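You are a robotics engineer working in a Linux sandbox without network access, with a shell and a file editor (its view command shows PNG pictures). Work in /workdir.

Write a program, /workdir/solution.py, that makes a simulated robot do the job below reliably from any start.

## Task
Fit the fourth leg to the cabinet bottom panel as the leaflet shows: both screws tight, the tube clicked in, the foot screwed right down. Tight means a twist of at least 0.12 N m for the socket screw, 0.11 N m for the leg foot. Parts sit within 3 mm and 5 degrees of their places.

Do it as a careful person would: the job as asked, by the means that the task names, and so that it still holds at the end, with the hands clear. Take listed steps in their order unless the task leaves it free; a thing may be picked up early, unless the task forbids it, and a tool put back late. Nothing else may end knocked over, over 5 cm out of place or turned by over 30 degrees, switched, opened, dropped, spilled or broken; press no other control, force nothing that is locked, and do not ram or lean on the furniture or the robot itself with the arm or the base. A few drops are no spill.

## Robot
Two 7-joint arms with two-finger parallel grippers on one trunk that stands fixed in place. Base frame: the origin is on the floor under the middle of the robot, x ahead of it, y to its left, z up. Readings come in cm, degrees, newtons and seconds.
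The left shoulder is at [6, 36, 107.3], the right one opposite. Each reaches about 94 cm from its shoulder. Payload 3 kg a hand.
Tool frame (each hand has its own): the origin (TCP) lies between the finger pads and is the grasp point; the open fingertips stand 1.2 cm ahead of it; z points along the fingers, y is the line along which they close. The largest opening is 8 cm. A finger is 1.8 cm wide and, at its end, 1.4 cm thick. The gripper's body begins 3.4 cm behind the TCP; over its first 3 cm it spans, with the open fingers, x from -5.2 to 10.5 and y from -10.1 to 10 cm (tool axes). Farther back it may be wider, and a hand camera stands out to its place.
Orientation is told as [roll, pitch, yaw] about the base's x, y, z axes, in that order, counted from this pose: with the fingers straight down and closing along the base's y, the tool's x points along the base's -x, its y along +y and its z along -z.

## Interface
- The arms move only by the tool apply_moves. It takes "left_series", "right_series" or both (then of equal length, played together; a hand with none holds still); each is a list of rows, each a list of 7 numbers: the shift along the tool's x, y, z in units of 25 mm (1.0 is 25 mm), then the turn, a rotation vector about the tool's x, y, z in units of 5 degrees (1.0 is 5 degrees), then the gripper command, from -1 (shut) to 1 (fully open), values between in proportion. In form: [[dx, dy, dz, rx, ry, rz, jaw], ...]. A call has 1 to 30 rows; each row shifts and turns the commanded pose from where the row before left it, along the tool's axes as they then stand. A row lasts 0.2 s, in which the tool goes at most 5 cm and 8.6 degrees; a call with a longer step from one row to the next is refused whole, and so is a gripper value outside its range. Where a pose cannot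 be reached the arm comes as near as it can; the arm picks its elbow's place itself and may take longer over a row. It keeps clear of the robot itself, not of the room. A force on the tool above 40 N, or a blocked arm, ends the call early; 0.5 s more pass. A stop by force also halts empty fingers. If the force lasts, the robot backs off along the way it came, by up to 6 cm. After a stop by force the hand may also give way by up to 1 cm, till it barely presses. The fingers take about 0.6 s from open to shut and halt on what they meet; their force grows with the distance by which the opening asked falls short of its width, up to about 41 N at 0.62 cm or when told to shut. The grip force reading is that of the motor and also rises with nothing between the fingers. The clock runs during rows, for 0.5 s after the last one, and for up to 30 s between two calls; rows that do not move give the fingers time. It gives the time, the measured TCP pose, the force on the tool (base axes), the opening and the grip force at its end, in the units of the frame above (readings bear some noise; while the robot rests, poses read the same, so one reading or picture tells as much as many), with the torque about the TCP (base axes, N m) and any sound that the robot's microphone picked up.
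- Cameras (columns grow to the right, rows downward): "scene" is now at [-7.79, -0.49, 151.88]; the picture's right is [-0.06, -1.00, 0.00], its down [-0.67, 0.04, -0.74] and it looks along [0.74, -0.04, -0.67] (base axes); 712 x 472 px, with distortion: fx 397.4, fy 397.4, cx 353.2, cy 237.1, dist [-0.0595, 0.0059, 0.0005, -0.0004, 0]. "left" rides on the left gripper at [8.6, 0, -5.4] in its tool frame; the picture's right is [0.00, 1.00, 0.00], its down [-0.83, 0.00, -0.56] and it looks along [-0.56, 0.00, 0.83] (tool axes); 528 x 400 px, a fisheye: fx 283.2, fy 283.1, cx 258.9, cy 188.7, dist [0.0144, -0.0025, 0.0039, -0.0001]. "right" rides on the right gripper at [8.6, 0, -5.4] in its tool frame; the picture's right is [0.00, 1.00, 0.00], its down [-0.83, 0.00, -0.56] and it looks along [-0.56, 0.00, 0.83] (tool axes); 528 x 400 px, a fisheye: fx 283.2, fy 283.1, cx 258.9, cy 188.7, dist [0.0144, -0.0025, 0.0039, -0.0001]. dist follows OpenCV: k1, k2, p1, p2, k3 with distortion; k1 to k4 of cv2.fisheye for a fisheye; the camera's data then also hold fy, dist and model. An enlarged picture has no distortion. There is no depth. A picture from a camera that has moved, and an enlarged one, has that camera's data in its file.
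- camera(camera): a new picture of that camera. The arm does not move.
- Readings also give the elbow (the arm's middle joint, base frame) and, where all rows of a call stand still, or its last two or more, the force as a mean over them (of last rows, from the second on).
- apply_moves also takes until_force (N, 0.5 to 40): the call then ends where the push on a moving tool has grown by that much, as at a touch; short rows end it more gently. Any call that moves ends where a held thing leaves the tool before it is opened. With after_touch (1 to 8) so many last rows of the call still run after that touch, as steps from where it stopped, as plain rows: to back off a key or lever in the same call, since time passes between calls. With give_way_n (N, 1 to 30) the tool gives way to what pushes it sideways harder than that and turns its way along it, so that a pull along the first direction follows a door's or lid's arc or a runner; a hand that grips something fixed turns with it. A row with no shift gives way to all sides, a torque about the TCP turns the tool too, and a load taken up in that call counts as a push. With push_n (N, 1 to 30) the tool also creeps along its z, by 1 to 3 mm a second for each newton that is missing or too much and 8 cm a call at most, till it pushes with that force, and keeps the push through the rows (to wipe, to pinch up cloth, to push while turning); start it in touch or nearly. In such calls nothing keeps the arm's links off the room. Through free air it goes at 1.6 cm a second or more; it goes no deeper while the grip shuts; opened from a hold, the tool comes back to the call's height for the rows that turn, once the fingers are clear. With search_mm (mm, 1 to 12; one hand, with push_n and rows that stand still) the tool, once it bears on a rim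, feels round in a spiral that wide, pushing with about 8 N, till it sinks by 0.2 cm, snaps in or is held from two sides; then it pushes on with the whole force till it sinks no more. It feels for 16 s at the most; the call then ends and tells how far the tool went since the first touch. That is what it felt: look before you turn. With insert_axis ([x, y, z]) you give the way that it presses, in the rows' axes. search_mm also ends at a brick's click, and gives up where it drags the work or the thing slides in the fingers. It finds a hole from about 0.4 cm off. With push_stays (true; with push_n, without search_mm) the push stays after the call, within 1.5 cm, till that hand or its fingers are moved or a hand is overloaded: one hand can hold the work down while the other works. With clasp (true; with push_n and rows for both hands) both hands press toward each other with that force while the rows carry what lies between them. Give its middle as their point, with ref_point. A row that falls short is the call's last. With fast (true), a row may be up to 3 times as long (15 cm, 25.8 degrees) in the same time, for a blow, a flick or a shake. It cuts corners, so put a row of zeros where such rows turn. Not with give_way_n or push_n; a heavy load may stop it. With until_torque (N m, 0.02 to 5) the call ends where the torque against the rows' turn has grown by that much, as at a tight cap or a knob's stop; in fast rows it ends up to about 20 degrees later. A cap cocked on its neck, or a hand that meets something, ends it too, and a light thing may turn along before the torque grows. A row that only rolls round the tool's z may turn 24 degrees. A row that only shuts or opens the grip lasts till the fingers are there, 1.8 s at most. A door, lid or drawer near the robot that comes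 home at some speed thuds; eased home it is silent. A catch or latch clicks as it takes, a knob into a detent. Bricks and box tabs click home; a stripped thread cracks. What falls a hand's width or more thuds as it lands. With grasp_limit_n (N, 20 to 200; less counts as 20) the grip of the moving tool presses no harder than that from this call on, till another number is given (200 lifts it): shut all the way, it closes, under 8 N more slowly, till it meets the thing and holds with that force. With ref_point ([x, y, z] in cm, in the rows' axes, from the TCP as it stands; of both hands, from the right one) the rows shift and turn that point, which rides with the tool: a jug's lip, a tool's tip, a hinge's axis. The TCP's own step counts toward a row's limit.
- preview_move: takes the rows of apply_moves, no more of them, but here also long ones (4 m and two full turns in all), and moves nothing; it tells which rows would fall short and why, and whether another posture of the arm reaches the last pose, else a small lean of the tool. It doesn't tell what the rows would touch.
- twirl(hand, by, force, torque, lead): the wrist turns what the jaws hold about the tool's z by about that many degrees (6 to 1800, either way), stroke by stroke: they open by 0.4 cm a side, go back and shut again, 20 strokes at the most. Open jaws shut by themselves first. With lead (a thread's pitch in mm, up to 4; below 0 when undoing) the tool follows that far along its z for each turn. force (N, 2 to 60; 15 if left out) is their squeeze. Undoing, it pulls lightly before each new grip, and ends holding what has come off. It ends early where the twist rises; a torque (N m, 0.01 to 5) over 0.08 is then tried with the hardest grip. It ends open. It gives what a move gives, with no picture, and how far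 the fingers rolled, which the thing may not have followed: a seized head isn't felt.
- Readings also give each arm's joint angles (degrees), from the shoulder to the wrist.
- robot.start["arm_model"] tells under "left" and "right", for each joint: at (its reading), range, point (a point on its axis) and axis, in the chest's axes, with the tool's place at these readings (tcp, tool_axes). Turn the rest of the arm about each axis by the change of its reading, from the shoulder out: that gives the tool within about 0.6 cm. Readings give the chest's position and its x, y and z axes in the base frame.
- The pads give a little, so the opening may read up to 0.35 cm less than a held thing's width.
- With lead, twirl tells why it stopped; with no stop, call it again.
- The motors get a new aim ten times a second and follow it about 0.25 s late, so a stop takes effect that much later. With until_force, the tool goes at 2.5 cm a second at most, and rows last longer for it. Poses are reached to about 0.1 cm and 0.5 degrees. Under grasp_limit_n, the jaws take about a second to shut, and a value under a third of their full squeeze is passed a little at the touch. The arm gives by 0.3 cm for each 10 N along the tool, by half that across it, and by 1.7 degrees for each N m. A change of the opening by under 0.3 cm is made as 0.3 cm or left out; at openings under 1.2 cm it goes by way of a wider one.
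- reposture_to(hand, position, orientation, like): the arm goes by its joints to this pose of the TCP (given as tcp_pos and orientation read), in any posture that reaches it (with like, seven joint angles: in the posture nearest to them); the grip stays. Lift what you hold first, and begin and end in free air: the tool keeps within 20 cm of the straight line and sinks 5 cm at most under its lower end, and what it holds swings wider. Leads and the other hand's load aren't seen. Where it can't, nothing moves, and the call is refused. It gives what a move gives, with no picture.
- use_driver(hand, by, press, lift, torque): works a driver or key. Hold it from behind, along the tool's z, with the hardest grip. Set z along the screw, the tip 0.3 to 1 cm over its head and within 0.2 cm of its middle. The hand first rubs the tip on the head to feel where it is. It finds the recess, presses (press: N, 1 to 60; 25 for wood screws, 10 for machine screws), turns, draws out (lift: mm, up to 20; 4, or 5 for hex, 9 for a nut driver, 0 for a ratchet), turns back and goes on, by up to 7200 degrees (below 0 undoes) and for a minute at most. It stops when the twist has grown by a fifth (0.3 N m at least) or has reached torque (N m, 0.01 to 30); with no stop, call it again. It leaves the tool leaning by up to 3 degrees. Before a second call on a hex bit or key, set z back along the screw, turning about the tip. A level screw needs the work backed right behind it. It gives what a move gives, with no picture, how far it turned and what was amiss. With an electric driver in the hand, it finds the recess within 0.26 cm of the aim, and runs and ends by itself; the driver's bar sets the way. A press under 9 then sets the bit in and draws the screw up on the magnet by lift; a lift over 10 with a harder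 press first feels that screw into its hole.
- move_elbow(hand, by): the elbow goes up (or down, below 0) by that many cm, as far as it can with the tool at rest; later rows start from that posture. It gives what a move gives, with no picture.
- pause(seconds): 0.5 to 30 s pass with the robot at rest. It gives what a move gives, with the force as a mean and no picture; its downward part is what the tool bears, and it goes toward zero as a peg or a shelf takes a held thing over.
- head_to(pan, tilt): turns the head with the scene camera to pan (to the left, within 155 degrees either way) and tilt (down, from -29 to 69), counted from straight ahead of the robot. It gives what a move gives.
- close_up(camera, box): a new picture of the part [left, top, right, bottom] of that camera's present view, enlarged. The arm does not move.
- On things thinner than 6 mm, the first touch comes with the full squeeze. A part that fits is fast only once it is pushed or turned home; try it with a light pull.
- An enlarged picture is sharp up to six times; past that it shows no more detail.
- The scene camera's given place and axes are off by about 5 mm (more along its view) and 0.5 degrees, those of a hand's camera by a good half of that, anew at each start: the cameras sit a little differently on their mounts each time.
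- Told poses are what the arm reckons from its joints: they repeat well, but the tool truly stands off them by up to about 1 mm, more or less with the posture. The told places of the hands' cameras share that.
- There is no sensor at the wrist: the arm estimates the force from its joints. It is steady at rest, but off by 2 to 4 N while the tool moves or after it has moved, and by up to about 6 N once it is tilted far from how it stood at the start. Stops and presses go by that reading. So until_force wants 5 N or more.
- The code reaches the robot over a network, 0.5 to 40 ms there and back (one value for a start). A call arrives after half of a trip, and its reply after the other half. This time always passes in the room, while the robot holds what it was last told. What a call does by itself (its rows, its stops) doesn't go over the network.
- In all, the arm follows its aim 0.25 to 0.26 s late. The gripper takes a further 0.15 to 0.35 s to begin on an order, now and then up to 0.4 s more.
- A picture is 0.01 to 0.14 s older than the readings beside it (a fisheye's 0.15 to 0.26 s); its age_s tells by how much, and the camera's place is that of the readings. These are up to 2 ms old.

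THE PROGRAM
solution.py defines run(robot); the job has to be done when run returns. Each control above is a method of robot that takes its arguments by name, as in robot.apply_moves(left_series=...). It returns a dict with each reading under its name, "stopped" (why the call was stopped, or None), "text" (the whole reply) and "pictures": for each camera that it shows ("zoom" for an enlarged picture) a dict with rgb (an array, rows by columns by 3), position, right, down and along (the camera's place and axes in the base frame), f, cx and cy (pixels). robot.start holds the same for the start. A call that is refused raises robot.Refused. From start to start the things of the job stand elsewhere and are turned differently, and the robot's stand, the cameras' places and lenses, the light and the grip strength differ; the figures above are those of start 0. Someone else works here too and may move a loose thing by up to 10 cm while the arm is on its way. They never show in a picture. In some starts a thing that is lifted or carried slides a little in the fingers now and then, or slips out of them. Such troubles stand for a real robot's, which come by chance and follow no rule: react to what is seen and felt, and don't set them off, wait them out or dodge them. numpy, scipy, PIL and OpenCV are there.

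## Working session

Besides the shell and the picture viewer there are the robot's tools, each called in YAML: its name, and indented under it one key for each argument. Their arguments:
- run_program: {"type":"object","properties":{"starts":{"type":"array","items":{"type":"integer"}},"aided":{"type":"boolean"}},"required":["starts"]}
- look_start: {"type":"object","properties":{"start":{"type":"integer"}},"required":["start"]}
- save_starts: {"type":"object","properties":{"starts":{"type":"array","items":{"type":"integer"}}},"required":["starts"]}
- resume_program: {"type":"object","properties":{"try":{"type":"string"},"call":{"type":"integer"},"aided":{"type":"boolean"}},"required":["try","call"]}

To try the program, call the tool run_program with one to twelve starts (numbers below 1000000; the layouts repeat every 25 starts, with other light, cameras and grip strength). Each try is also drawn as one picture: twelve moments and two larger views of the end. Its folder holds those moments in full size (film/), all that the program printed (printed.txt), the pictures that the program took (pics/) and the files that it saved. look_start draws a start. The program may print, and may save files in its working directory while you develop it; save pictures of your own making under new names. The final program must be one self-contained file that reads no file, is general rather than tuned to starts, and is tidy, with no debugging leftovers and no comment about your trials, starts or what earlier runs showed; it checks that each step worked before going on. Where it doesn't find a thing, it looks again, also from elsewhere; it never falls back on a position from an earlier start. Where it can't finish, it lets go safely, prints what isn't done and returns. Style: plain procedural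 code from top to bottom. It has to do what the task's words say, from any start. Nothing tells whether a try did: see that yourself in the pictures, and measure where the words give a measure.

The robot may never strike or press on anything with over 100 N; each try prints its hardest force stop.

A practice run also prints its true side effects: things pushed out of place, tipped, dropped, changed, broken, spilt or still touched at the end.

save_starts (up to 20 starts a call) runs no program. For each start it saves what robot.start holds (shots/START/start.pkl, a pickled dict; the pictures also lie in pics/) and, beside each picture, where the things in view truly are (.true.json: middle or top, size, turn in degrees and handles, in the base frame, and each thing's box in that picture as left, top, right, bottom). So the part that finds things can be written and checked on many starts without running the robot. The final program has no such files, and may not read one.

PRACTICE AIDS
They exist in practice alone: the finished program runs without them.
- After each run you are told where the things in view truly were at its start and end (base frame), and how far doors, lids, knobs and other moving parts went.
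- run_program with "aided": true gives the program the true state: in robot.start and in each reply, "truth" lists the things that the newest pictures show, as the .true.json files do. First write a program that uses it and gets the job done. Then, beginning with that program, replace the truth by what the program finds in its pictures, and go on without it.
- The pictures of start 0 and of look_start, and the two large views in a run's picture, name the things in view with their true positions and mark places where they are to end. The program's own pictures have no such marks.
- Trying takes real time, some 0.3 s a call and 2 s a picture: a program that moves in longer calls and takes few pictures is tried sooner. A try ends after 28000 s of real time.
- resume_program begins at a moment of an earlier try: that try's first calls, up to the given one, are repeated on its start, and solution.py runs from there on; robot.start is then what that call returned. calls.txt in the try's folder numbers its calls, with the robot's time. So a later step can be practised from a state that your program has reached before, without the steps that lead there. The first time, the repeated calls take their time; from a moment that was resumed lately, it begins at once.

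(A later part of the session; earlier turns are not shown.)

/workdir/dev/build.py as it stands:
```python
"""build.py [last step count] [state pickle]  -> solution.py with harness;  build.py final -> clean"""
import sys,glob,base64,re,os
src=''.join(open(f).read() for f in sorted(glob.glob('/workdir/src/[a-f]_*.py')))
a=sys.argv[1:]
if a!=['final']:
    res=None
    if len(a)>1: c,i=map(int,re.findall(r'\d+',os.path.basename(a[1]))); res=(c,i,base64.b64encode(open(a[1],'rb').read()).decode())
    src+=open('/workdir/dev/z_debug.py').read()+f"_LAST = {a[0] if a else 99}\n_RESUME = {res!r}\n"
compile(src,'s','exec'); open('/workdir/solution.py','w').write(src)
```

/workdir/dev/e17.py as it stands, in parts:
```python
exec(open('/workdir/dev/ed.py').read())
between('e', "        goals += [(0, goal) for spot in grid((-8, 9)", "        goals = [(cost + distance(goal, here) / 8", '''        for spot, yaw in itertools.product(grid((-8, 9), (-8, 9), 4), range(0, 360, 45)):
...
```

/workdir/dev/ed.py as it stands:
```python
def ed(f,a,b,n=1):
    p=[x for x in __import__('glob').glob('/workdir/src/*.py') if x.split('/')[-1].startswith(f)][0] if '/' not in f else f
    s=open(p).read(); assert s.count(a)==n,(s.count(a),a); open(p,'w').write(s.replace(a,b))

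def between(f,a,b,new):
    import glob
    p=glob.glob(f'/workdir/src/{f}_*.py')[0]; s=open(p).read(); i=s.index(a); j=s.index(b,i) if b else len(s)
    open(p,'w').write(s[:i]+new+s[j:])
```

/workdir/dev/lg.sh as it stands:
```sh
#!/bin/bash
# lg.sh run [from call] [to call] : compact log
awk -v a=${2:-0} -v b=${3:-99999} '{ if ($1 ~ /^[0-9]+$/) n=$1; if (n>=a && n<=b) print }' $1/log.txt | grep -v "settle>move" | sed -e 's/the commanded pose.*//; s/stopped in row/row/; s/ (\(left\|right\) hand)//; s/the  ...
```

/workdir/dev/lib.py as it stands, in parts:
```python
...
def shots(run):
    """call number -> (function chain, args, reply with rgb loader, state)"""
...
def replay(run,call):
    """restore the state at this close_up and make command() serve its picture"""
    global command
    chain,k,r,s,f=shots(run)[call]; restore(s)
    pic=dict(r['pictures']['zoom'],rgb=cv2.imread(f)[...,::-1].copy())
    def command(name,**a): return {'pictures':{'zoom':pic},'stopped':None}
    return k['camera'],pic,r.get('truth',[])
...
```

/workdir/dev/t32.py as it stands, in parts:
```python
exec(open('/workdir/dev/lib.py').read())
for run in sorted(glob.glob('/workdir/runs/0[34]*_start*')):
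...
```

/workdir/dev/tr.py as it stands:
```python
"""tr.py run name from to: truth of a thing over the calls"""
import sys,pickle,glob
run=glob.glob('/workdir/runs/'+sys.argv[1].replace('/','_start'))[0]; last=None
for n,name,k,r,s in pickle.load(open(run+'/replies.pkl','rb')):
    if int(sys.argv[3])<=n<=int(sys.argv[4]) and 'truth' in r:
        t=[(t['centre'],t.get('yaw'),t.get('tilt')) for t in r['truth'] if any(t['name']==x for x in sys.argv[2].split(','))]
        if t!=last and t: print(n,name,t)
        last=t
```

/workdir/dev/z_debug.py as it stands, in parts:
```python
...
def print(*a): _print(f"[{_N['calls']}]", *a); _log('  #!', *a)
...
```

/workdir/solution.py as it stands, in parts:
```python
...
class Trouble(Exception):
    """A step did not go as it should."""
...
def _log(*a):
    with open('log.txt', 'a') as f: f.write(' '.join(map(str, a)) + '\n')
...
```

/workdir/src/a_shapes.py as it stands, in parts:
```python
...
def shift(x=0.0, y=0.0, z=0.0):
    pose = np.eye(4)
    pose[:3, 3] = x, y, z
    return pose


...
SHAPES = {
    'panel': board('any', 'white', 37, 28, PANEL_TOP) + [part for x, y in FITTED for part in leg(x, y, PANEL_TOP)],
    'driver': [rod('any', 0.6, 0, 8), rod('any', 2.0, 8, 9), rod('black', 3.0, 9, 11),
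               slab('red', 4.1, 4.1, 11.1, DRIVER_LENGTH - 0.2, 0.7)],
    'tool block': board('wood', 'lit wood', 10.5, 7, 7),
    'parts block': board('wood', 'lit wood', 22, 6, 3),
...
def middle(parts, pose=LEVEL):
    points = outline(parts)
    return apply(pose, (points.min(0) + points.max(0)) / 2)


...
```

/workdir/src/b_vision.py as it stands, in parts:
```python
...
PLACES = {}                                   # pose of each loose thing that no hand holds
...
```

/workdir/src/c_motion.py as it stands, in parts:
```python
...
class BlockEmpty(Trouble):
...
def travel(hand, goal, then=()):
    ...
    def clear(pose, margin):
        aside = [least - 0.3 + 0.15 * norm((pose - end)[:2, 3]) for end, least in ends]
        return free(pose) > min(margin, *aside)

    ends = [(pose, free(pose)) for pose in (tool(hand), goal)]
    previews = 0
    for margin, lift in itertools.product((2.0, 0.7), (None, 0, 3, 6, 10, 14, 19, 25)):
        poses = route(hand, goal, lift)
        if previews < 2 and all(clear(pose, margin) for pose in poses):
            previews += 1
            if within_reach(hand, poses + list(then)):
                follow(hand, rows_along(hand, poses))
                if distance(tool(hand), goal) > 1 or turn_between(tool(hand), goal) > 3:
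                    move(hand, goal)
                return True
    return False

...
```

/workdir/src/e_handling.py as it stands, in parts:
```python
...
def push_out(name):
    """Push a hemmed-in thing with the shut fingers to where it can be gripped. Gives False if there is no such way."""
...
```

```bash
cd /workdir; W=185 dev/lg.sh runs/052_start155 577 660 | grep -v "outline share\|look close_up" | head -70;  python3 dev/tr.py 052/155 "leg foot" 625 660 | head -30
```

```text
580 t780 inspect>go_to_any>travel L [81.28 31.42 86.99] [ 0 -1 -104] F[0 3 0] w0.0 j[ 23 -21 61 -92]
581 t782 go_to_any>travel>move L [78.75 53.53 87.88] [ 0 0 -105] F[ 0 0 -1] w0.0 j[ 23 -21 59 -109]
 #! Trouble: the foot is not where it was
584 t786 recover>move L [78.61 53.62 92.87] [ 0 0 -105] F[ 1 1 -3] w0.0 j[ 24 -19 64 -110]
586 t788 survey>park>travel L [ 40.02 54.97 103.92] [ 0 0 -105] F[1 1 0] w0.0 j[ 20 11 56 -144]
 # after foot err [0.2 0.85 0.08] tilt 60.0/60 yaw 52.8 [([68.7, -28.7, 75.8], 60)]
589 t793 inspect>go_to_any>travel R [ 68.92 -28.06 87.87] [ 0 0 90] F[ 0 0 -2] w7.37 j[ 13 -10 43 -77]
 # seen foot err [-0.1 0.25 0.08] tilt 60.0/60 yaw 66.7
593 t799 lift>take>travel R [ 73.69 -32.56 85.51] [ 0 -30 140] F[ 1 0 -2] w7.37 j[ 27 -4 84 -138]
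 # seen parts block err [-0.23 0.19 0. ] tilt 0.0/0 yaw 0.4
 # seen foot err [0.27 0.39 0.08] tilt 60.0/60 yaw 35.2
597 t808 lift>take>travel R [ 72.36 -37.97 81.78] [ 0 60 -71] F[ 1 0 -2] w7.37 j[ 2 44 95 43]
 # seen foot err [-0.1 -0.27 0.08] tilt 60.0/60 yaw 77.2
601 t812 lift>take>travel R [ 74.38 -32.12 85.45] [ 0 30 -29] F[-1 1 0] w7.37 j[-4 17 92 24]
 # seen foot err [0.1 0.05 0.08] tilt 60.0/60 yaw 63.1
605 t817 lift>take>travel R [ 73.63 -33.03 85.35] [ 0 30 -43] F[ 1 0 -1] w7.37 j[-5 22 84 32]
608 t822 take>grip>move R [ 70.02 -29.8 76.74] [ 0 30 -43] F[ 0 1 -1] w7.37 j[-4 24 71 30]
609 t823 take>grip>set_opening R [ 70.02 -29.81 76.73] [ 0 30 -43] F[ 0 2 -1] w5.05 j[-4 24 71 30]
610 t824 take>lift_off>move R [ 70.01 -29.73 80.79] [ 0 30 -43] F[ 0 0 -2] w5.05 j[-4 24 73 31]
612 t828 set_down>go_over>travel R [74.06 4.82 79.89] [ 0 -30 1] F[ 0 -1 -1] w5.05 j[-18 -10 18 48]
613 t830 carry>set_down>move R [74.04 4.8 78.02] [ 0 -30 0] F[ 0 -2 0] w5.05 j[-18 -10 17 48] |stopped: row 7: TOUCH; 
614 t831 set_down>release>set_opening R [74.03 4.8 78.01] [ 0 -30 0] F[ 0 -2 0] w7.37 j[-18 -10 17 48]
615 t832 set_down>release>move R [70.94 4.75 83.2 ] [ 0 -30 1] F[ 0 -2 0] w7.37 j[-20 -11 16 50]
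617 t836 take>park>travel R [ 40.07 -54.97 104.12] [0 0 1] F[0 0 0] w7.37 j[-36 -20 59 -14]
619 t840 fetch>take>travel L [73.96 4.92 87.96] [ 0 0 -104] F[ 1 2 -2] w7.42 j[ 33 -30 63 -66]
 # seen screw block err [-0.04 -0.1 0. ] tilt 0.0/0 yaw -1.0
 # seen foot err [ 0. -0.05 0.05] tilt 0.0/0 yaw 52.9
623 t842 fetch>take>travel L [74.09 4.8 87.94] [ 0 0 -111] F[ 1 1 -2] w7.42 j[ 34 -31 62 -72]
625 t846 take>grip>move L [74.09 4.71 77.81] [ 0 0 -111] F[0 0 0] w7.42 j[ 32 -35 56 -71]
626 t847 take>grip>set_opening L [74.07 4.72 77.79] [ 0 0 -111] F[-1 -1 -1] w5.08 j[ 32 -35 56 -71]
627 t848 take>lift_off>move L [74.03 4.72 81.8 ] [ 0 0 -111] F[ 0 2 -3] w5.08 j[ 33 -34 58 -71]
629 t851 sight_seat>go_to_any>travel L [72.68 14.21 90.82] [ 0 0 -105] F[1 3 0] w5.08 j[ 36 -28 58 -72]
 # seat [73.78 19.65 75.91] -93.55 socket err [0.08 0.05 0.06] tilt 0.0/0 yaw -0.6
633 t854 show_load>go_to_any>travel L [83.22 33.09 81.84] [ 0 0 -90] F[-1 1 -1] w5.08 j[ 27 -28 61 -76]
 # load [-0.09 0. 3.87] [ 0.02 0. -1. ] foot err [ 0.02 -0.06 -0.05] tilt 1.1/0 yaw 56.5
637 t857 lower_into>go_over>travel L [73.74 19.72 90. ] [ 0 1 -87] F[ 0 2 -1] w5.05 j[ 33 -27 57 -58]
639 t861 set_foot>lower_into>move L [73.73 19.62 87.69] [ 0 1 -87] F[-1 2 0] w5.05 j[ 32 -28 54 -58] |stopped: row 8: TOUCH; 
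640 t862 set_foot>lower_into>move L [73.8 19.68 88.62] [ 0 1 -87] F[ 0 0 -1] w5.05 j[ 32 -28 55 -57]
 #! Trouble: the foot does not go in
641 t864 recover>move L [73.81 19.74 93.61] [ 0 1 -86] F[-3 0 -1] w5.05 j[ 34 -25 60 -59]
643 t865 sight_seat>go_to_any>travel L [73.7 14.64 90.77] [ 0 0 -90] F[1 2 0] w5.05 j[ 34 -26 58 -59]
 # seat [73.66 19.77 75.91] -93.79 socket err [0.06 0.07 0.06] tilt 0.0/0 yaw -0.8
647 t868 show_load>go_to_any>travel L [83.24 33.18 81.76] [ 0 0 -90] F[ 1 2 -2] w5.05 j[ 26 -27 60 -77]
 # load [-0.13 0.01 4.39] [ 0.03 -0. -1. ] foot err [ 0.05 -0.1 -0.05] tilt 1.8/1 yaw 60.2
651 t871 lower_into>go_over>travel L [73.64 19.91 90.6 ] [ -1 2 -88] F[-4 2 0] w5.05 j[ 32 -26 58 -60]
654 t876 set_foot>lower_into>move L [73.71 19.72 87.68] [ 0 2 -88] F[-1 1 -1] w5.05 j[ 30 -28 55 -59] |stopped: row 13: TOUCH; 
655 t877 set_foot>set_opening L [73.71 19.72 87.68] [ 0 2 -88] F[-1 1 0] w6.26 j[ 30 -28 55 -59] |heard: snap
#STEP screw the foot down call 655
657 t933 screw_foot twirl L [73.57 19.74 86.4 ] [ 0 0 -168] F[ 1 1 -1] w6.5 j[ 33 -29 53 -138] |fingers rolled: 800.0
658 t974 screw_foot twirl L [73.61 19.72 85.74] [ -1 0 150] F[0 3 0] w6.5 j[ 37 -35 54 -178] |fingers rolled: 582.0
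659 t975 screw_foot>set_opening L [73.62 19.72 85.74] [ -1 0 150] F[0 3 0] w5.89 j[ 37 -35 54 -178]
625 apply_moves [([74.0, 4.8, 76.0], 136.0, 0)]
626 apply_moves [([74.1, 4.7, 76.1], 136.0, 0)]
627 apply_moves [([74.0, 4.7, 80.1], 136.0, 0)]
629 apply_moves [([72.7, 14.2, 89.0], 141.0, 0)]
630 pause [([72.7, 14.2, 89.1], 141.0, 0)]
633 apply_moves [([83.2, 33.1, 80.1], 157.0, 0)]
634 pause [([83.2, 33.2, 80.0], 157.0, 0)]
637 apply_moves [([73.7, 19.7, 87.7], 157.0, 0)]
638 apply_moves [([73.8, 19.7, 86.3], 157.0, 0)]
639 apply_moves [([73.7, 19.6, 85.4], 157.0, 0)]
640 apply_moves [([73.8, 19.7, 86.3], 157.0, 1)]
641 apply_moves [([73.8, 19.7, 91.3], 157.0, 0)]
643 apply_moves [([73.7, 14.6, 88.4], 153.0, 1)]
647 apply_moves [([83.2, 33.2, 79.4], 154.0, 1)]
648 pause [([83.2, 33.2, 79.5], 154.0, 1)]
651 apply_moves [([73.6, 19.9, 88.3], 156.0, 1)]
652 apply_moves [([73.7, 19.7, 86.8], 156.0, 1)]
653 apply_moves [([73.6, 19.8, 86.8], 156.0, 1)]
654 apply_moves [([73.7, 19.7, 85.4], 156.0, 0)]
655 apply_moves [([73.7, 19.8, 85.4], 156.0, 0)]
657 twirl [([73.6, 19.8, 84.7], 75.0, 0)]
658 twirl [([73.6, 19.8, 84.2], -147.0, 0)]
```

```bash
cd /workdir; cat > dev/t40.py <<'EOF'
exec(open('/workdir/dev/lib.py').read())
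import time
for run,lo,name in (('050/155',581,'foot'),('042/144',245,'driver'),('046/150',290,'tube')):
    sh=shots(run); c=[n for n in sh if n>lo][1]
    replay(run,c)
    if name not in PLACES: c=[n for n in sh if n>lo][0]; replay(run,c)
    P=PLACES[name]; print(name,middle(SHAPES[name],P),P[:3,2],{n:middle(SHAPES[n],p) for n,p in PLACES.items()})
    park=set_opening=lambda *a,**k: None
    def travel(h,p,then=()): print('  travel',h,p[:3,3],p[:3,2],p[:3,0],[q[:3,3] for q in then]); return True
    move=lambda *a,**k: False
    t=time.time(); print(push_out(name),time.time()-t)
EOF
python3 dev/t40.py
```

```text
foot [66.5  41.15 75.88] [-0.    0.87  0.5 ] {'panel': array([83.26, 30.86, 80.11]), 'tool block': array([ 90.16, -13.85,  77.5 ]), 'parts block': array([ 67.24, -11.92,  75.5 ]), 'screwdriver': array([61.99, 31.38, 75.5 ]), 'screw block': array([77.83, -7.26, 75.5 ]), 'driver': array([ 87.96, -12.97,  85.5 ]), 'foot': array([66.5 , 41.15, 75.88])}
  travel left [66.5  36.98 81.06] [ 0.  0. -1.] [-1.  0. -0.] [array([66.5 , 36.98, 76.06]), array([66.5 , 41.48, 76.06]), array([66.5 , 46.98, 76.06])]
True 1.4088490009307861
driver [87.61 15.11 76.05] [0.23 0.97 0.  ] {'tool block': array([ 90.03, -14.28,  77.5 ]), 'foot': array([ 60.83, -28.77,  76.05]), 'tube': array([ 80.14, -15.74,  75.7 ]), 'screwdriver': array([69.54, 59.43, 75.5 ]), 'panel': array([70.69, 31.99, 80.11]), 'screw block': array([77.29, -4.32, 75.5 ]), 'driver': array([87.61, 15.11, 76.05]), 'parts block': array([ 69.96, -34.39,  75.5 ])}
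False 2.155575752258301
tube [ 93.02 -40.98  75.7 ] [0.21 0.98 0.  ] {'tool block': array([ 89.56, -24.27,  77.5 ]), 'parts block': array([ 64.3, -25.5,  75.5]), 'screwdriver': array([63.06, 11.02, 75.5 ]), 'foot': array([ 63.83, -38.09,  75.88]), 'panel': array([81.67, 21.9 , 80.11]), 'screw block': array([ 74.09, -18.17,  75.5 ]), 'driver': array([ 89.24, -23.98,  85.5 ]), 'tube': array([ 93.02, -40.98,  75.7 ])}
False 34.200663805007935
```

```bash
cd /workdir; python3 dev/build.py 10 runs/044_start155/state_357_9.pkl; cat >> solution.py <<'EOF'
_carry = carry; _once = []
def carry(name, spots):
    if len(_once) < 2 and name == 'foot':
        _once.append(1); _log('  # before', middle(SHAPES[name], PLACES[name]))
        if push_out(name): raise Trouble('pushed')
    return _carry(name, spots)
EOF
```

```text
(no output)
```

resume_program:
  try: "044_start155"
  call: 357
  aided: true

```text
start 155: the program ran to its end; ended at 597 s after 78 calls; force stops 0; side effects: none; picture: runs/053_start155/film.png
truly, at the start (base frame, cm): cabinet bottom panel middle [83.3, 30.8, 80.1], turned -93.0 degrees; leg socket middle [68.1, -5.9, 77.8], turned -98.0 degrees; socket screw middle [76.9, -4.9, 77.2], turned 116.0 degrees; socket screw middle [79.0, -9.4, 77.2], turned 116.0 degrees; leg tube middle [80.1, -23.0, 75.7], turned 156.0 degrees; leg foot middle [67.6, -26.8, 76.0], turned 48.0 degrees; cross screwdriver middle [62.7, 31.5, 75.5], turned -95.0 degrees; leg parts block middle [67.3, -11.9, 75.5], turned -98.0 degrees; electric cross screwdriver middle [89.4, -14.0, 89.9], turned -90.0 degrees; screw block middle [78.0, -7.2, 75.5], turned -64.0 degrees; way bar (green end pushed in: it drives in; red: o middle [88.9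, -14.0, 84.8], slid to 0.5 (shut -0.5, open 0.5)
truly, at the end (base frame, cm): cabinet bottom panel middle [81.4, 32.5, 80.1], turned -99.0 degrees; leg socket middle [70.7, 22.0, 76.7], turned -99.0 degrees; socket screw middle [70.2, 18.7, 75.7], turned 165.0 degrees; leg tube middle [70.6, 22.0, 80.3], turned -37.0 degrees; leg foot middle [70.6, 22.0, 85.5], turned 13.0 degrees; cross screwdriver middle [62.7, 31.5, 75.5], turned -95.0 degrees
truly, parts that move: way bar (green end pushed in: it drives in; red: o slides from -5 (shut) to 5 (open) mm: 5 at the start, 5 to 5 on the way, 5 at the end; electric cross screwdriver shaft turns from 0 (shut) to 360 (open) degrees: -5013.5 at the start, -5013.5 to -5013.5 on the way, -5013.5 at the end
[370] Trouble: pushed
[384] Trouble: pushed
[435] The leg is fitted.
```

```bash
cd /workdir; W=185 dev/lg.sh runs/053_start155 357 400 | grep -v "outline share\|look close_up" | head -40
```

```text
359 t484 inspect>park>travel L [ 39.84 54.82 103.99] [ 0 0 52] F[ 3 0 -1] w5.19 j[ 60 48 77 -15]
360 t488 inspect>park>reposture reposture_to L [ 40.02 54.99 104.01] [ 0 0 52] F[-2 0 -1] w5.19 j[-28 -16 58 36]
362 t491 inspect>go_to_any>travel R [ 67.92 -25.92 88.18] [ 0 0 75] F[ 0 -1 0] w5.25 j[ 15 -10 43 -59]
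 # seen parts block err [-0.02 0.26 0. ] tilt 0.0/0 yaw 0.6
 # seen foot err [-0.01 0.39 0.05] tilt 0.0/0 yaw -35.3
 # before [ 67.59 -26.41 76.05]
365 t498 carry>push_out>set_opening R [ 67.93 -25.88 88.09] [ 0 0 75] F[-1 0 0] w0.0 j[ 15 -11 43 -59]
367 t500 carry>push_out>travel R [ 72.21 -26.39 80.98] [ 0 15 0] F[0 1 0] w0.0 j[ 1 1 64 7]
368 t503 carry>push_out>move R [ 72.23 -26.39 76.05] [ 0 15 0] F[ 0 -1 -1] w0.0 j[ 1 1 60 7]
369 t505 carry>push_out>move R [ 68.23 -26.41 76. ] [ 0 15 0] F[ 0 0 -2] w0.0 j[ 1 1 55 7]
370 t506 carry>push_out>move R [ 68.19 -26.4 81. ] [ 0 15 0] F[ 0 -1 -3] w0.0 j[ 2 1 59 7]
 #! Trouble: pushed
371 t508 recover>move R [ 68.18 -26.52 86. ] [ 0 15 0] F[ 1 0 -2] w0.0 j[ 2 1 64 7]
373 t511 survey>park>travel R [ 39.91 -54.97 103.94] [0 0 0] F[ 0 -2 0] w0.0 j[-16 -8 57 -23]
376 t514 inspect>go_to_any>travel R [ 66.23 -25.93 87.96] [0 0 0] F[-1 -1 0] w0.0 j[ 2 -1 41 10]
 # seen foot err [ 0.23 0.03 -0.03] tilt 60.0/60 yaw -66.0
 # before [ 65.53 -26.37 75.88]
379 t524 carry>push_out>set_opening R [ 66.19 -25.95 87.93] [0 0 0] F[ 0 0 -1] w0.0 j[ 2 -2 41 11]
381 t525 carry>push_out>travel R [ 61.02 -24.03 81.17] [0 0 0] F[ 1 0 -1] w0.0 j[ 2 -2 28 14]
382 t527 carry>push_out>move R [ 60.92 -24.04 76.06] [0 0 0] F[-1 0 0] w0.0 j[ 2 -2 24 14]
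383 t532 carry>push_out>move R [ 69.8 -29.1 76.06] [0 0 0] F[ 0 -1 0] w0.0 j[ 2 -2 33 7]
384 t533 carry>push_out>move R [ 69.71 -29.07 80.97] [0 0 0] F[-1 -2 -1] w0.0 j[ 2 -2 37 7]
 #! Trouble: pushed
385 t535 recover>move R [ 69.75 -29.08 86. ] [0 0 0] F[ 1 -1 -1] w0.0 j[ 2 -1 42 7]
387 t538 survey>park>travel R [ 39.9 -54.87 104.02] [0 0 0] F[0 0 0] w0.0 j[-13 -7 56 -24]
390 t542 inspect>go_to_any>travel R [ 74.58 -28.19 87.75] [0 0 0] F[-1 0 0] w0.0 j[ 2 -2 50 8]
 # seen foot err [0.2 0.12 0.08] tilt 60.0/60 yaw -60.7
394 t547 lift>take>travel R [ 67.31 -28.67 85.49] [ 0 -30 3] F[ 0 -2 1] w7.45 j[-6 -9 -8 13]
 # seen foot err [0.03 0.19 0.08] tilt 60.0/60 yaw -56.9
398 t550 lift>take>travel R [ 67.23 -30.36 85.31] [ 15 -29 -8] F[ 0 -2 0] w7.45 j[ 22 -12 -9 13]
```

```bash
cd /workdir; W=185 dev/lg.sh runs/053_start155 400 440 | grep -v "outline share\|look close_up" | head -40; python3 dev/tr.py 053/155 "cabinet bottom panel" 357 440 | awk '{k=$3 $4 $5 $6; if (k!=p) print; p=k}' | head -20
```

```text
401 t554 take>grip>move R [ 72.14 -28.41 76.84] [ 15 -28 -8] F[-1 -2 0] w7.45 j[ 15 -10 -11 11]
402 t556 take>grip>set_opening R [ 72.14 -28.41 76.83] [ 15 -28 -8] F[-1 -2 0] w5.13 j[ 15 -10 -11 11]
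403 t557 take>lift_off>move R [ 72.1 -28.45 80.77] [ 15 -28 -8] F[ 1 -3 -1] w5.13 j[ 17 -10 -8 12]
405 t560 set_down>go_over>travel R [68. 4.79 80.03] [ 0 30 -52] F[ 1 0 -1] w5.13 j[16 18 62 68]
406 t562 carry>set_down>move R [67.99 4.85 77.94] [ 0 30 -52] F[1 0 0] w5.13 j[15 18 60 67] |stopped: row 7: TOUCH; 
407 t563 set_down>release>set_opening R [67.98 4.85 77.93] [ 0 30 -52] F[0 0 0] w7.42 j[15 18 60 67]
408 t564 set_down>release>move R [69.83 2.49 83.05] [ 0 30 -52] F[ 0 0 -2] w7.42 j[15 18 65 67]
410 t568 take>park>travel R [ 40.08 -55.17 103.92] [ 0 0 -52] F[1 0 0] w7.42 j[-11 -5 56 26]
412 t572 fetch>take>travel L [67.89 4.8 87.91] [ 0 0 53] F[-1 2 0] w7.39 j[-3 2 50 79]
 # seen foot err [ 0.09 -0.02 0.05] tilt 0.0/0 yaw -18.7
416 t574 fetch>take>travel L [67.83 4.6 87.89] [ 0 0 46] F[0 1 0] w7.39 j[-2 1 50 72]
418 t578 take>grip>move L [67.81 4.51 77.82] [ 0 0 46] F[-2 -1 0] w7.39 j[-2 2 41 73]
419 t579 take>grip>set_opening L [67.82 4.52 77.84] [ 0 0 46] F[-2 -1 -1] w5.08 j[-2 2 41 73]
420 t581 take>lift_off>move L [67.76 4.56 81.81] [ 0 0 46] F[ 1 1 -1] w5.08 j[-2 2 44 73]
422 t583 sight_seat>go_to_any>travel L [77.42 22.63 90.75] [ 0 0 45] F[-4 0 0] w5.08 j[-4 4 56 54]
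 # seat [73.91 19.18 75.91] -92.81 socket err [ 0.01 -0.02 0.06] tilt 0.0/0 yaw -0.8
426 t585 show_load>go_to_any>travel L [82.3 29.31 81.85] [ 0 0 60] F[0 1 0] w5.08 j[-7 7 58 62]
 # load [-0.07 -0.01 3.86] [ 0.02 0. -1. ] foot err [-0.01 -0.08 0.05] tilt 1.0/1 yaw -16.5
430 t588 lower_into>go_over>travel L [73.96 19.18 89.99] [ 0 1 55] F[1 0 0] w5.08 j[-6 5 53 66]
432 t592 set_foot>lower_into>move L [73.92 19.21 87.16] [ 0 1 55] F[-1 3 -2] w5.08 j[-5 6 51 66] |stopped: row 13: TOUCH; 
433 t593 set_foot>set_opening L [73.92 19.21 87.16] [ 0 1 55] F[-1 2 -2] w6.18 j[-5 6 51 66]
435 t597 park>travel L [ 39.92 54.9 104.05] [ 0 0 56] F[ 1 0 -2] w6.18 j[-23 -12 57 36] |heard: pop
 #! The leg is fitted.
358 preview_move [([83.4, 30.8, 80.1], -92.0, 0)]
435 apply_moves [([81.4, 32.5, 80.1], -99.0, 0)]
```

```bash
cd /workdir; python3 - <<'EOF'
exec(open('/workdir/dev/ed.py').read())
ed('c', """        if previews < 2 and all(clear(pose, margin) for pose in poses):""", """        # At its ends the hand may be close about something, so the way is checked more finely there.
        by_ends = [shift(*(next_pose - end)[:3, 3] * share) @ end for share in (0.25, 0.6)
                   for (end, _), next_pose in zip(ends, (poses[0], poses[-2:][0]))]
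        if previews < 2 and all(clear(pose, margin) for pose in by_ends + poses):""")
EOF
python3 dev/build.py 99
```

```text
(no output)
```

run_program:
  starts: [162,163,164,165,166,167,168,169,170,171,172,173]
  aided: true

```text
start 162: the program ran to its end; ended at 588 s after 364 calls; force stops 0; side effects: none; picture: runs/054_start162/film.png
truly, at the start (base frame, cm): cabinet bottom panel middle [83.4, 22.9, 80.1], turned -99.0 degrees; leg socket middle [64.2, -12.8, 77.8], turned -102.0 degrees; socket screw middle [78.2, -3.7, 77.2], turned 77.0 degrees; socket screw middle [77.0, -8.6, 77.2], turned 77.0 degrees; leg tube middle [79.5, -18.9, 75.7], turned 38.0 degrees; leg foot middle [75.4, -27.3, 76.0], turned -168.0 degrees; leg parts block middle [62.9, -18.6, 75.5], turned -102.0 degrees; cross screwdriver middle [60.8, 31.8, 75.5], turned -80.0 degrees; screw block middle [77.6, -6.1, 75.5], turned -103.0 degrees; electric cross screwdriver middle [89.4, -14.0, 89.9], turned -90.0 degrees; way bar (green end pushed in: it drives in; red: o middle [88.9, -14.0, 84.8], slid to 0.5 (shut -0.5, open 0.5); electric cross screwdriver shaft middle [89.5, -14.0, 79.5], turned to 0.0 degrees (shut 0.0, open 360.0); tool block middle [89.5, -14.0, 77.5], turned -90.0 degrees
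truly, at the end (base frame, cm): cabinet bottom panel middle [83.5, 22.9, 80.1], turned -99.0 degrees; leg socket middle [72.8, 12.3, 76.7], turned -99.0 degrees; socket screw middle [72.3, 9.1, 75.7], turned 141.0 degrees; socket screw middle [73.3, 15.6, 75.7], turned 140.0 degrees; leg tube middle [72.8, 12.3, 80.2], turned -58.0 degrees; leg foot middle [72.8, 12.3, 84.2], turned -142.0 degrees; cross screwdriver middle [60.8, 31.8, 75.5], turned -80.0 degrees
truly, parts that move: way bar (green end pushed in: it drives in; red: o slides from -5 (shut) to 5 (open) mm: 5 at the start, 5 to 5 on the way, 5 at the end; electric cross screwdriver shaft turns from 0 (shut) to 360 (open) degrees: 0 at the start, -4339 to 0 on the way, -4338.9 at the end
[364] The leg is fitted.

start 163: the program ran to its end; ended at 576 s after 348 calls; force stops 0; side effects: lg driver was pushed out of place; picture: runs/054_start163/film.png
truly, at the start (base frame, cm): cabinet bottom panel middle [83.8, 24.2, 80.1], turned -80.0 degrees; leg socket middle [64.3, -4.6, 77.8], turned -100.0 degrees; socket screw middle [76.7, -1.3, 77.2], turned 78.0 degrees; socket screw middle [75.6, -6.2, 77.2], turned 78.0 degrees; leg tube middle [79.1, -28.4, 75.7], turned 25.0 degrees; leg foot middle [58.0, -13.0, 76.1], turned -63.0 degrees; cross screwdriver middle [62.1, 19.7, 75.5], turned -94.0 degrees; leg parts block middle [63.2, -10.5, 75.5], turned -100.0 degrees; electric cross screwdriver middle [89.4, -14.0, 89.9], turned -90.0 degrees; way bar (green end pushed in: it drives in; red: o middle [88.9, -14.0, 84.8], slid to 0.5 (shut -0.5, open 0.5); screw block middle [76.1, -3.7, 75.5], turned -102.0 degrees; electric cross screwdriver shaft middle [89.5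, -14.0, 79.5], turned to 0.0 degrees (shut 0.0, open 360.0)
truly, at the end (base frame, cm): cabinet bottom panel middle [83.9, 24.3, 80.1], turned -80.0 degrees; leg socket middle [77.1, 11.0, 76.7], turned -81.0 degrees; socket screw middle [77.7, 7.7, 75.7], turned 151.0 degrees; socket screw middle [76.5, 14.2, 75.7], turned 155.0 degrees; leg tube middle [77.1, 11.0, 80.2], turned -150.0 degrees; leg foot middle [77.1, 11.0, 84.2], turned -6.0 degrees
truly, parts that move: way bar (green end pushed in: it drives in; red: o slides from -5 (shut) to 5 (open) mm: 5 at the start, 5 to 5 on the way, 5 at the end; electric cross screwdriver shaft turns from 0 (shut) to 360 (open) degrees: 0 at the start, -4326.2 to 0 on the way, -4326.1 at the end
[348] The leg is fitted.

start 164: the program ran to its end; ended at 660 s after 397 calls; force stops 0; side effects: none; picture: runs/054_start164/film.png
truly, at the start (base frame, cm): cabinet bottom panel middle [83.7, 18.2, 80.1], turned -86.0 degrees; leg socket middle [62.0, -12.5, 77.8], turned -69.0 degrees; socket screw middle [78.3, -7.1, 77.2], turned 81.0 degrees; socket screw middle [77.4, -12.0, 77.2], turned 81.0 degrees; leg tube middle [76.6, -23.5, 75.7], turned -143.0 degrees; leg foot middle [64.1, -32.0, 76.0], turned 17.0 degrees; cross screwdriver middle [60.9, 20.4, 75.5], turned -86.0 degrees; leg parts block middle [64.1, -18.1, 75.5], turned -69.0 degrees; electric cross screwdriver middle [89.4, -14.0, 89.9], turned -90.0 degrees; screw block middle [77.9, -9.6, 75.5], turned -99.0 degrees
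truly, at the end (base frame, cm): cabinet bottom panel middle [83.7, 18.3, 80.1], turned -86.0 degrees; leg socket middle [75.6, 5.7, 76.7], turned 94.0 degrees; socket screw middle [75.8, 2.4, 75.7], turned -169.0 degrees; socket screw middle [75.3, 9.0, 75.7], turned -166.0 degrees; leg tube middle [75.6, 5.7, 80.2], turned -83.0 degrees; leg foot middle [75.6, 5.7, 84.2], turned 39.0 degrees
truly, parts that move: way bar (green end pushed in: it drives in; red: o slides from -5 (shut) to 5 (open) mm: 5 at the start, 5 to 5 on the way, 5 at the end; electric cross screwdriver shaft turns from 0 (shut) to 360 (open) degrees: 0 at the start, -4324.4 to 0 on the way, -4324.4 at the end
[397] The leg is fitted.

start 165: the program ran to its end; ended at 703 s after 424 calls; force stops 0; side effects: none; picture: runs/054_start165/film.png
truly, at the start (base frame, cm): cabinet bottom panel middle [82.0, 24.9, 80.1], turned 91.0 degrees; leg socket middle [68.9, -6.3, 77.8], turned -94.0 degrees; socket screw middle [79.7, -2.5, 77.2], turned 78.0 degrees; socket screw middle [78.7, -7.4, 77.2], turned 78.0 degrees; leg tube middle [80.7, -15.8, 77.7], turned 59.0 degrees; leg foot middle [72.9, -19.9, 75.8], turned -156.0 degrees; cross screwdriver middle [59.1, 30.1, 75.5], turned -92.0 degrees; leg parts block middle [68.4, -12.3, 75.5], turned -94.0 degrees; electric cross screwdriver middle [89.4, -14.0, 89.9], turned -90.0 degrees; way bar (green end pushed in: it drives in; red: o middle [88.9, -14.0, 84.8], slid to 0.5 (shut -0.5, open 0.5); screw block middle [79.2, -4.9, 75.5], turned -102.0 degrees; electric cross screwdriver shaft middle [89.5, -14.0, 79.5], turned to 0.0 degrees (shut 0.0, open 360.0)
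truly, at the end (base frame, cm): cabinet bottom panel middle [81.8, 25.3, 80.1], turned 91.0 degrees; leg socket middle [90.7, 37.5, 76.7], turned -89.0 degrees; socket screw middle [90.6, 40.7, 75.7], turned 90.0 degrees; socket screw middle [90.7, 34.1, 75.7], turned 169.0 degrees; leg tube middle [90.7, 37.5, 80.2], turned 41.0 degrees; leg foot middle [90.7, 37.5, 84.2], turned -127.0 degrees; cross screwdriver middle [57.9, 30.4, 75.5], turned -93.0 degrees
truly, parts that move: way bar (green end pushed in: it drives in; red: o slides from -5 (shut) to 5 (open) mm: 5 at the start, 5 to 5 on the way, 5 at the end; electric cross screwdriver shaft turns from 0 (shut) to 360 (open) degrees: 0 at the start, -4344.7 to 0 on the way, -4344.7 at the end
[424] The leg is fitted.

start 166: the program ran to its end; ended at 614 s after 422 calls; force stops 0; side effects: none; picture: runs/054_start166/film.png
truly, at the start (base frame, cm): cabinet bottom panel middle [84.4, 19.3, 80.1], turned 99.0 degrees; leg socket middle [64.8, -12.2, 77.8], turned -100.0 degrees; socket screw middle [80.6, -7.3, 77.2], turned 116.0 degrees; socket screw middle [82.8, -11.8, 77.2], turned 116.0 degrees; leg tube middle [80.5, -41.6, 75.7], turned 145.0 degrees; leg foot middle [69.4, -42.4, 76.0], turned 93.0 degrees; leg parts block middle [63.7, -18.1, 75.5], turned -100.0 degrees; cross screwdriver middle [61.8, 9.4, 75.5], turned -91.0 degrees; electric cross screwdriver middle [89.4, -24.0, 89.9], turned -90.0 degrees; way bar (green end pushed in: it drives in; red: o middle [88.9, -24.0, 84.8], slid to 0.5 (shut -0.5, open 0.5); electric cross screwdriver shaft middle [89.5, -24.0, 79.5], turned to 0.0 degrees (shut 0.0, open 360.0); screw block middle [81.7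, -9.6, 75.5], turned -64.0 degrees; tool block middle [89.5, -24.0, 77.5], turned -90.0 degrees
truly, at the end (base frame, cm): cabinet bottom panel middle [85.1, 19.1, 80.1], turned 100.0 degrees; leg socket middle [91.9, 32.5, 76.7], turned -80.0 degrees; socket screw middle [91.4, 35.7, 75.7], turned -116.0 degrees; socket screw middle [92.5, 29.2, 75.7], turned -130.0 degrees; leg tube middle [91.9, 32.5, 80.2], turned -87.0 degrees; leg foot middle [69.2, -42.1, 75.9], turned 111.0 degrees
truly, parts that move: way bar (green end pushed in: it drives in; red: o slides from -5 (shut) to 5 (open) mm: 5 at the start, 5 to 5 on the way, 5 at the end; electric cross screwdriver shaft turns from 0 (shut) to 360 (open) degrees: 0 at the start, -4347.2 to 0 on the way, -4347 at the end
[335] Trouble: the right hand did not get hold of the foot
[343] Trouble: the foot is not where it was
[351] Trouble: the foot is not where it was
[359] Trouble: the foot is not where it was
[367] Trouble: the foot is not where it was
[385] Trouble: the screwdriver has been moved
[393] Trouble: the screwdriver has been moved
[401] Trouble: the screwdriver has been moved
[422] Not done: stand the foot on its thread; screw the foot down

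start 167: the program ran to its end; ended at 917 s after 456 calls; force stops 0; side effects: none; picture: runs/054_start167/film.png
truly, at the start (base frame, cm): cabinet bottom panel middle [82.1, 17.5, 80.1], turned -97.0 degrees; leg socket middle [67.6, -19.6, 77.8], turned -103.0 degrees; socket screw middle [79.5, -11.2, 77.2], turned 100.0 degrees; socket screw middle [80.4, -16.1, 77.2], turned 100.0 degrees; leg tube middle [82.6, -31.1, 75.7], turned 169.0 degrees; leg foot middle [64.7, -39.2, 75.8], turned 25.0 degrees; leg parts block middle [66.2, -25.4, 75.5], turned -103.0 degrees; cross screwdriver middle [61.6, 22.1, 75.5], turned -96.0 degrees; screw block middle [79.9, -13.7, 75.5], turned -80.0 degrees; electric cross screwdriver middle [89.4, -19.0, 89.9], turned -90.0 degrees; way bar (green end pushed in: it drives in; red: o middle [88.9, -19.0, 84.8], slid to 0.5 (shut -0.5, open 0.5); electric cross screwdriver shaft middle [89.5, -19.0, 79.5], turned to 0.0 degrees (shut 0.0, open 360.0); tool block middle [89.5, -19.0, 77.5], turned -90.0 degrees
truly, at the end (base frame, cm): cabinet bottom panel middle [82.5, 15.9, 80.1], turned -99.0 degrees; leg socket middle [71.7, 5.5, 76.7], turned -99.0 degrees; socket screw middle [71.2, 2.2, 75.7], turned 163.0 degrees; socket screw middle [72.3, 8.7, 75.7], turned 162.0 degrees; leg tube middle [71.7, 5.5, 80.2], turned -40.0 degrees; leg foot middle [71.7, 5.5, 84.2], turned 106.0 degrees
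truly, parts that move: way bar (green end pushed in: it drives in; red: o slides from -5 (shut) to 5 (open) mm: 5 at the start, 5 to 5 on the way, 5 at the end; electric cross screwdriver shaft turns from 0 (shut) to 360 (open) degrees: 0 at the start, -4355.8 to 0 on the way, -4355.8 at the end
[279] Trouble: the left hand does not reach its aim
[335] Trouble: the tube does not go in
[456] The leg is fitted.

start 168: the program ran to its end; ended at 623 s after 388 calls; force stops 0; side effects: none; picture: runs/054_start168/film.png
truly, at the start (base frame, cm): cabinet bottom panel middle [84.0, 18.5, 80.1], turned -100.0 degrees; leg socket middle [62.2, -9.7, 77.8], turned -80.0 degrees; socket screw middle [74.6, -6.6, 77.2], turned 91.0 degrees; socket screw middle [74.7, -11.6, 77.2], turned 91.0 degrees; leg tube middle [72.5, -26.3, 75.7], turned -129.0 degrees; leg foot middle [66.2, -29.1, 76.0], turned 83.0 degrees; cross screwdriver middle [60.3, 20.6, 75.5], turned -87.0 degrees; leg parts block middle [63.2, -15.6, 75.5], turned -80.0 degrees; screw block middle [74.6, -9.1, 75.5], turned -89.0 degrees
truly, at the end (base frame, cm): cabinet bottom panel middle [84.0, 18.5, 80.1], turned -100.0 degrees; leg socket middle [73.0, 8.2, 76.7], turned 81.0 degrees; socket screw middle [72.5, 4.9, 75.7], turned 139.0 degrees; socket screw middle [73.6, 11.4, 75.7], turned -178.0 degrees; leg tube middle [73.0, 8.2, 80.2], turned -60.0 degrees; leg foot middle [73.0, 8.2, 84.2], turned 107.0 degrees
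truly, parts that move: way bar (green end pushed in: it drives in; red: o slides from -5 (shut) to 5 (open) mm: 5 at the start, 5 to 5 on the way, 5 at the end; electric cross screwdriver shaft turns from 0 (shut) to 360 (open) degrees: 0 at the start, -4248.9 to 0 on the way, -4248.9 at the end
[308] Trouble: the right hand did not get hold of the foot
[388] The leg is fitted.

start 169: the program ran to its end; ended at 805 s after 494 calls; force stops 0; side effects: none; picture: runs/054_start169/film.png
truly, at the start (base frame, cm): cabinet bottom panel middle [83.3, 22.7, 80.1], turned 81.0 degrees; leg socket middle [69.0, -11.0, 77.8], turned -90.0 degrees; socket screw middle [78.2, -3.1, 77.2], turned 83.0 degrees; socket screw middle [77.6, -8.0, 77.2], turned 83.0 degrees; leg tube middle [79.9, -16.0, 75.7], turned -30.0 degrees; leg foot middle [61.0, -28.4, 76.0], turned -122.0 degrees; leg parts block middle [69.0, -17.0, 75.5], turned -90.0 degrees; cross screwdriver middle [62.3, 36.3, 75.5], turned -92.0 degrees; electric cross screwdriver middle [89.4, -14.0, 89.9], turned -90.0 degrees; way bar (green end pushed in: it drives in; red: o middle [88.9, -14.0, 84.8], slid to 0.5 (shut -0.5, open 0.5); screw block middle [77.9, -5.6, 75.5], turned -97.0 degrees; electric cross screwdriver shaft middle [89.5, -14.0, 79.5], turned to 0.0 degrees (shut 0.0, open 360.0)
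truly, at the end (base frame, cm): cabinet bottom panel middle [82.8, 22.8, 80.1], turned 80.0 degrees; leg socket middle [93.8, 33.1, 76.7], turned -100.0 degrees; socket screw middle [94.3, 36.3, 75.7], turned 177.0 degrees; socket screw middle [93.2, 29.8, 75.7], turned 76.0 degrees; leg tube middle [93.8, 33.1, 80.2], turned -90.0 degrees; leg foot middle [93.8, 33.1, 84.2], turned 16.0 degrees; cross screwdriver middle [62.2, 36.6, 75.5], turned -92.0 degrees
truly, parts that move: way bar (green end pushed in: it drives in; red: o slides from -5 (shut) to 5 (open) mm: 5 at the start, 5 to 5 on the way, 5 at the end; electric cross screwdriver shaft turns from 0 (shut) to 360 (open) degrees: 0 at the start, -4301 to 0 on the way, -4301 at the end
[494] The leg is fitted.

start 170: the program ran to its end; ended at 582 s after 460 calls; force stops 0; side effects: lg foot on the floor; picture: runs/054_start170/film.png
truly, at the start (base frame, cm): cabinet bottom panel middle [83.9, 28.4, 80.1], turned -93.0 degrees; leg socket middle [65.1, -3.1, 77.8], turned -94.0 degrees; leg tube middle [79.5, -10.3, 75.7], turned 23.0 degrees; leg foot middle [58.3, -21.0, 75.8], turned 85.0 degrees; cross screwdriver middle [60.4, 33.1, 75.5], turned -90.0 degrees; leg parts block middle [64.7, -9.1, 75.5], turned -94.0 degrees; screw block middle [78.4, 1.3, 75.5], turned -94.0 degrees; electric cross screwdriver middle [89.4, -4.0, 89.9], turned -90.0 degrees
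truly, at the end (base frame, cm): cabinet bottom panel middle [84.0, 28.4, 80.1], turned -93.0 degrees; leg socket middle [74.3, 16.9, 76.7], turned -93.0 degrees; socket screw middle [74.5, 20.2, 75.7], turned -154.0 degrees; leg tube middle [74.3, 16.9, 80.2], turned -63.0 degrees; leg foot middle [70.0, -29.0, 1.9], turned 41.0 degrees; cross screwdriver middle [60.4, 33.1, 75.5], turned -90.0 degrees
truly, parts that move: way bar (green end pushed in: it drives in; red: o slides from -5 (shut) to 5 (open) mm: 5 at the start, 5 to 5 on the way, 5 at the end; electric cross screwdriver shaft turns from 0 (shut) to 360 (open) degrees: 0 at the start, -4301.9 to 0 on the way, -4301.7 at the end
[303] Trouble: the foot slipped out of the left hand
[325] Trouble: the foot slipped out of the left hand
[342] Trouble: the foot is not where it was
[351] Trouble: the foot is not where it was
[368] Trouble: the foot is not where it was
[392] Trouble: the foot is not to be found
[414] Trouble: the foot is not to be found
[436] Trouble: the foot is not to be found
[458] Trouble: the foot is not to be found
[460] Not done: stand the foot on its thread; screw the foot down

start 171: the program ran to its end; ended at 1379 s after 1013 calls; force stops 0; side effects: none; picture: runs/054_start171/film.png
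truly, at the start (base frame, cm): cabinet bottom panel middle [84.1, 30.2, 80.1], turned -90.0 degrees; leg socket middle [67.9, -5.7, 77.8], turned -87.0 degrees; socket screw middle [81.1, 6.1, 77.2], turned 70.0 degrees; socket screw middle [79.4, 1.4, 77.2], turned 70.0 degrees; leg tube middle [80.1, -15.7, 75.7], turned -63.0 degrees; leg foot middle [62.0, -18.1, 75.9], turned -64.0 degrees; leg parts block middle [68.2, -11.7, 75.5], turned -87.0 degrees; electric cross screwdriver middle [89.4, -9.0, 89.9], turned -90.0 degrees; way bar (green end pushed in: it drives in; red: o middle [88.9, -9.0, 84.8], slid to 0.5 (shut -0.5, open 0.5); cross screwdriver middle [62.9, 41.1, 75.5], turned -100.0 degrees; electric cross screwdriver shaft middle [89.5, -9.0, 79.5], turned to 0.0 degrees (shut 0.0, open 360.0); screw block middle [80.2, 3.7, 75.5], turned -110.0 degrees; tool block middle [89.5, -9.0, 77.5], turned -90.0 degrees
truly, at the end (base frame, cm): cabinet bottom panel middle [83.9, 30.2, 80.1], turned -90.0 degrees; leg socket middle [74.9, 18.2, 76.7], turned -90.0 degrees; socket screw middle [74.9, 21.5, 75.7], turned 131.0 degrees; leg tube middle [74.9, 18.1, 80.2], turned -153.0 degrees; leg foot middle [74.9, 18.1, 84.2], turned -110.0 degrees; cross screwdriver middle [62.9, 41.1, 75.5], turned -100.0 degrees
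truly, parts that move: way bar (green end pushed in: it drives in; red: o slides from -5 (shut) to 5 (open) mm: 5 at the start, 5 to 5 on the way, 5 at the end; electric cross screwdriver shaft turns from 0 (shut) to 360 (open) degrees: 0 at the start, -4406.3 to 0 on the way, -4406.3 at the end
[495] Trouble: the foot is not screwed right down
[666] Trouble: the foot is not screwed right down
[838] Trouble: the foot is not screwed right down
[1011] Trouble: the foot is not screwed right down
[1013] Not done: screw the foot down

start 172: the program ran to its end; ended at 652 s after 385 calls; force stops 0; side effects: none; picture: runs/054_start172/film.png
truly, at the start (base frame, cm): cabinet bottom panel middle [83.5, 24.1, 80.1], turned -95.0 degrees; leg socket middle [70.0, -8.4, 77.8], turned -95.0 degrees; socket screw middle [78.3, -11.4, 77.2], turned 87.0 degrees; socket screw middle [78.1, -16.4, 77.2], turned 87.0 degrees; leg tube middle [77.2, -32.1, 75.7], turned -21.0 degrees; leg foot middle [60.1, -21.8, 76.0], turned -133.0 degrees; electric cross screwdriver middle [89.4, -14.0, 89.9], turned -90.0 degrees; leg parts block middle [69.6, -14.4, 75.5], turned -95.0 degrees; way bar (green end pushed in: it drives in; red: o middle [88.9, -14.0, 84.8], slid to 0.5 (shut -0.5, open 0.5); cross screwdriver middle [60.5, 27.8, 75.5], turned -98.0 degrees; screw block middle [78.2, -13.9, 75.5], turned -93.0 degrees; electric cross screwdriver shaft middle [89.5, -14.0, 79.5], turned to 0.0 degrees (shut 0.0, open 360.0); tool block middle [89.5, -14.0, 77.5], turned -90.0 degrees
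truly, at the end (base frame, cm): cabinet bottom panel middle [83.6, 24.1, 80.1], turned -95.0 degrees; leg socket middle [73.6, 13.0, 76.7], turned -95.0 degrees; socket screw middle [73.2, 9.7, 75.7], turned 168.0 degrees; socket screw middle [73.8, 16.2, 75.7], turned 157.0 degrees; leg tube middle [73.6, 13.0, 80.2], turned -57.0 degrees; leg foot middle [73.6, 13.0, 84.2], turned -134.0 degrees; cross screwdriver middle [60.5, 27.8, 75.5], turned -98.0 degrees
truly, parts that move: way bar (green end pushed in: it drives in; red: o slides from -5 (shut) to 5 (open) mm: 5 at the start, 5 to 5 on the way, 5 at the end; electric cross screwdriver shaft turns from 0 (shut) to 360 (open) degrees: 0 at the start, -4359.2 to 0 on the way, -4359.2 at the end
[385] The leg is fitted.

start 173: the program ran to its end; ended at 1129 s after 666 calls; force stops 0; side effects: none; picture: runs/054_start173/film.png
truly, at the start (base frame, cm): cabinet bottom panel middle [82.0, 18.2, 80.1], turned -85.0 degrees; leg socket middle [69.0, -16.0, 77.8], turned -90.0 degrees; socket screw middle [76.8, -7.4, 77.2], turned 107.0 degrees; socket screw middle [78.3, -12.2, 77.2], turned 107.0 degrees; leg tube middle [78.8, -24.5, 75.7], turned -146.0 degrees; leg foot middle [60.7, -30.3, 76.0], turned -143.0 degrees; leg parts block middle [69.0, -22.0, 75.5], turned -90.0 degrees; cross screwdriver middle [60.1, 28.7, 75.5], turned -95.0 degrees; electric cross screwdriver middle [89.4, -19.0, 89.9], turned -90.0 degrees; way bar (green end pushed in: it drives in; red: o middle [88.9, -19.0, 84.8], slid to 0.5 (shut -0.5, open 0.5); screw block middle [77.5, -9.8, 75.5], turned -73.0 degrees; electric cross screwdriver shaft middle [89.5, -19.0, 79.5], turned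 to 0.0 degrees (shut 0.0, open 360.0); tool block middle [89.5, -19.0, 77.5], turned -90.0 degrees
truly, at the end (base frame, cm): cabinet bottom panel middle [82.0, 18.1, 80.1], turned -85.0 degrees; leg socket middle [74.0, 5.4, 76.7], turned -85.0 degrees; socket screw middle [74.3, 2.1, 75.7], turned 154.0 degrees; socket screw middle [73.8, 8.7, 75.7], turned 137.0 degrees; leg tube middle [74.0, 5.5, 80.3], turned 90.0 degrees; leg foot middle [74.0, 5.5, 85.5], turned 11.0 degrees; cross screwdriver middle [60.1, 28.7, 75.5], turned -95.0 degrees
truly, parts that move: way bar (green end pushed in: it drives in; red: o slides from -5 (shut) to 5 (open) mm: 5 at the start, 5 to 5 on the way, 5 at the end; electric cross screwdriver shaft turns from 0 (shut) to 360 (open) degrees: 0 at the start, -7425.6 to 0 on the way, -7425.6 at the end
[501] Trouble: the foot is not screwed right down
[666] The leg is fitted.
```

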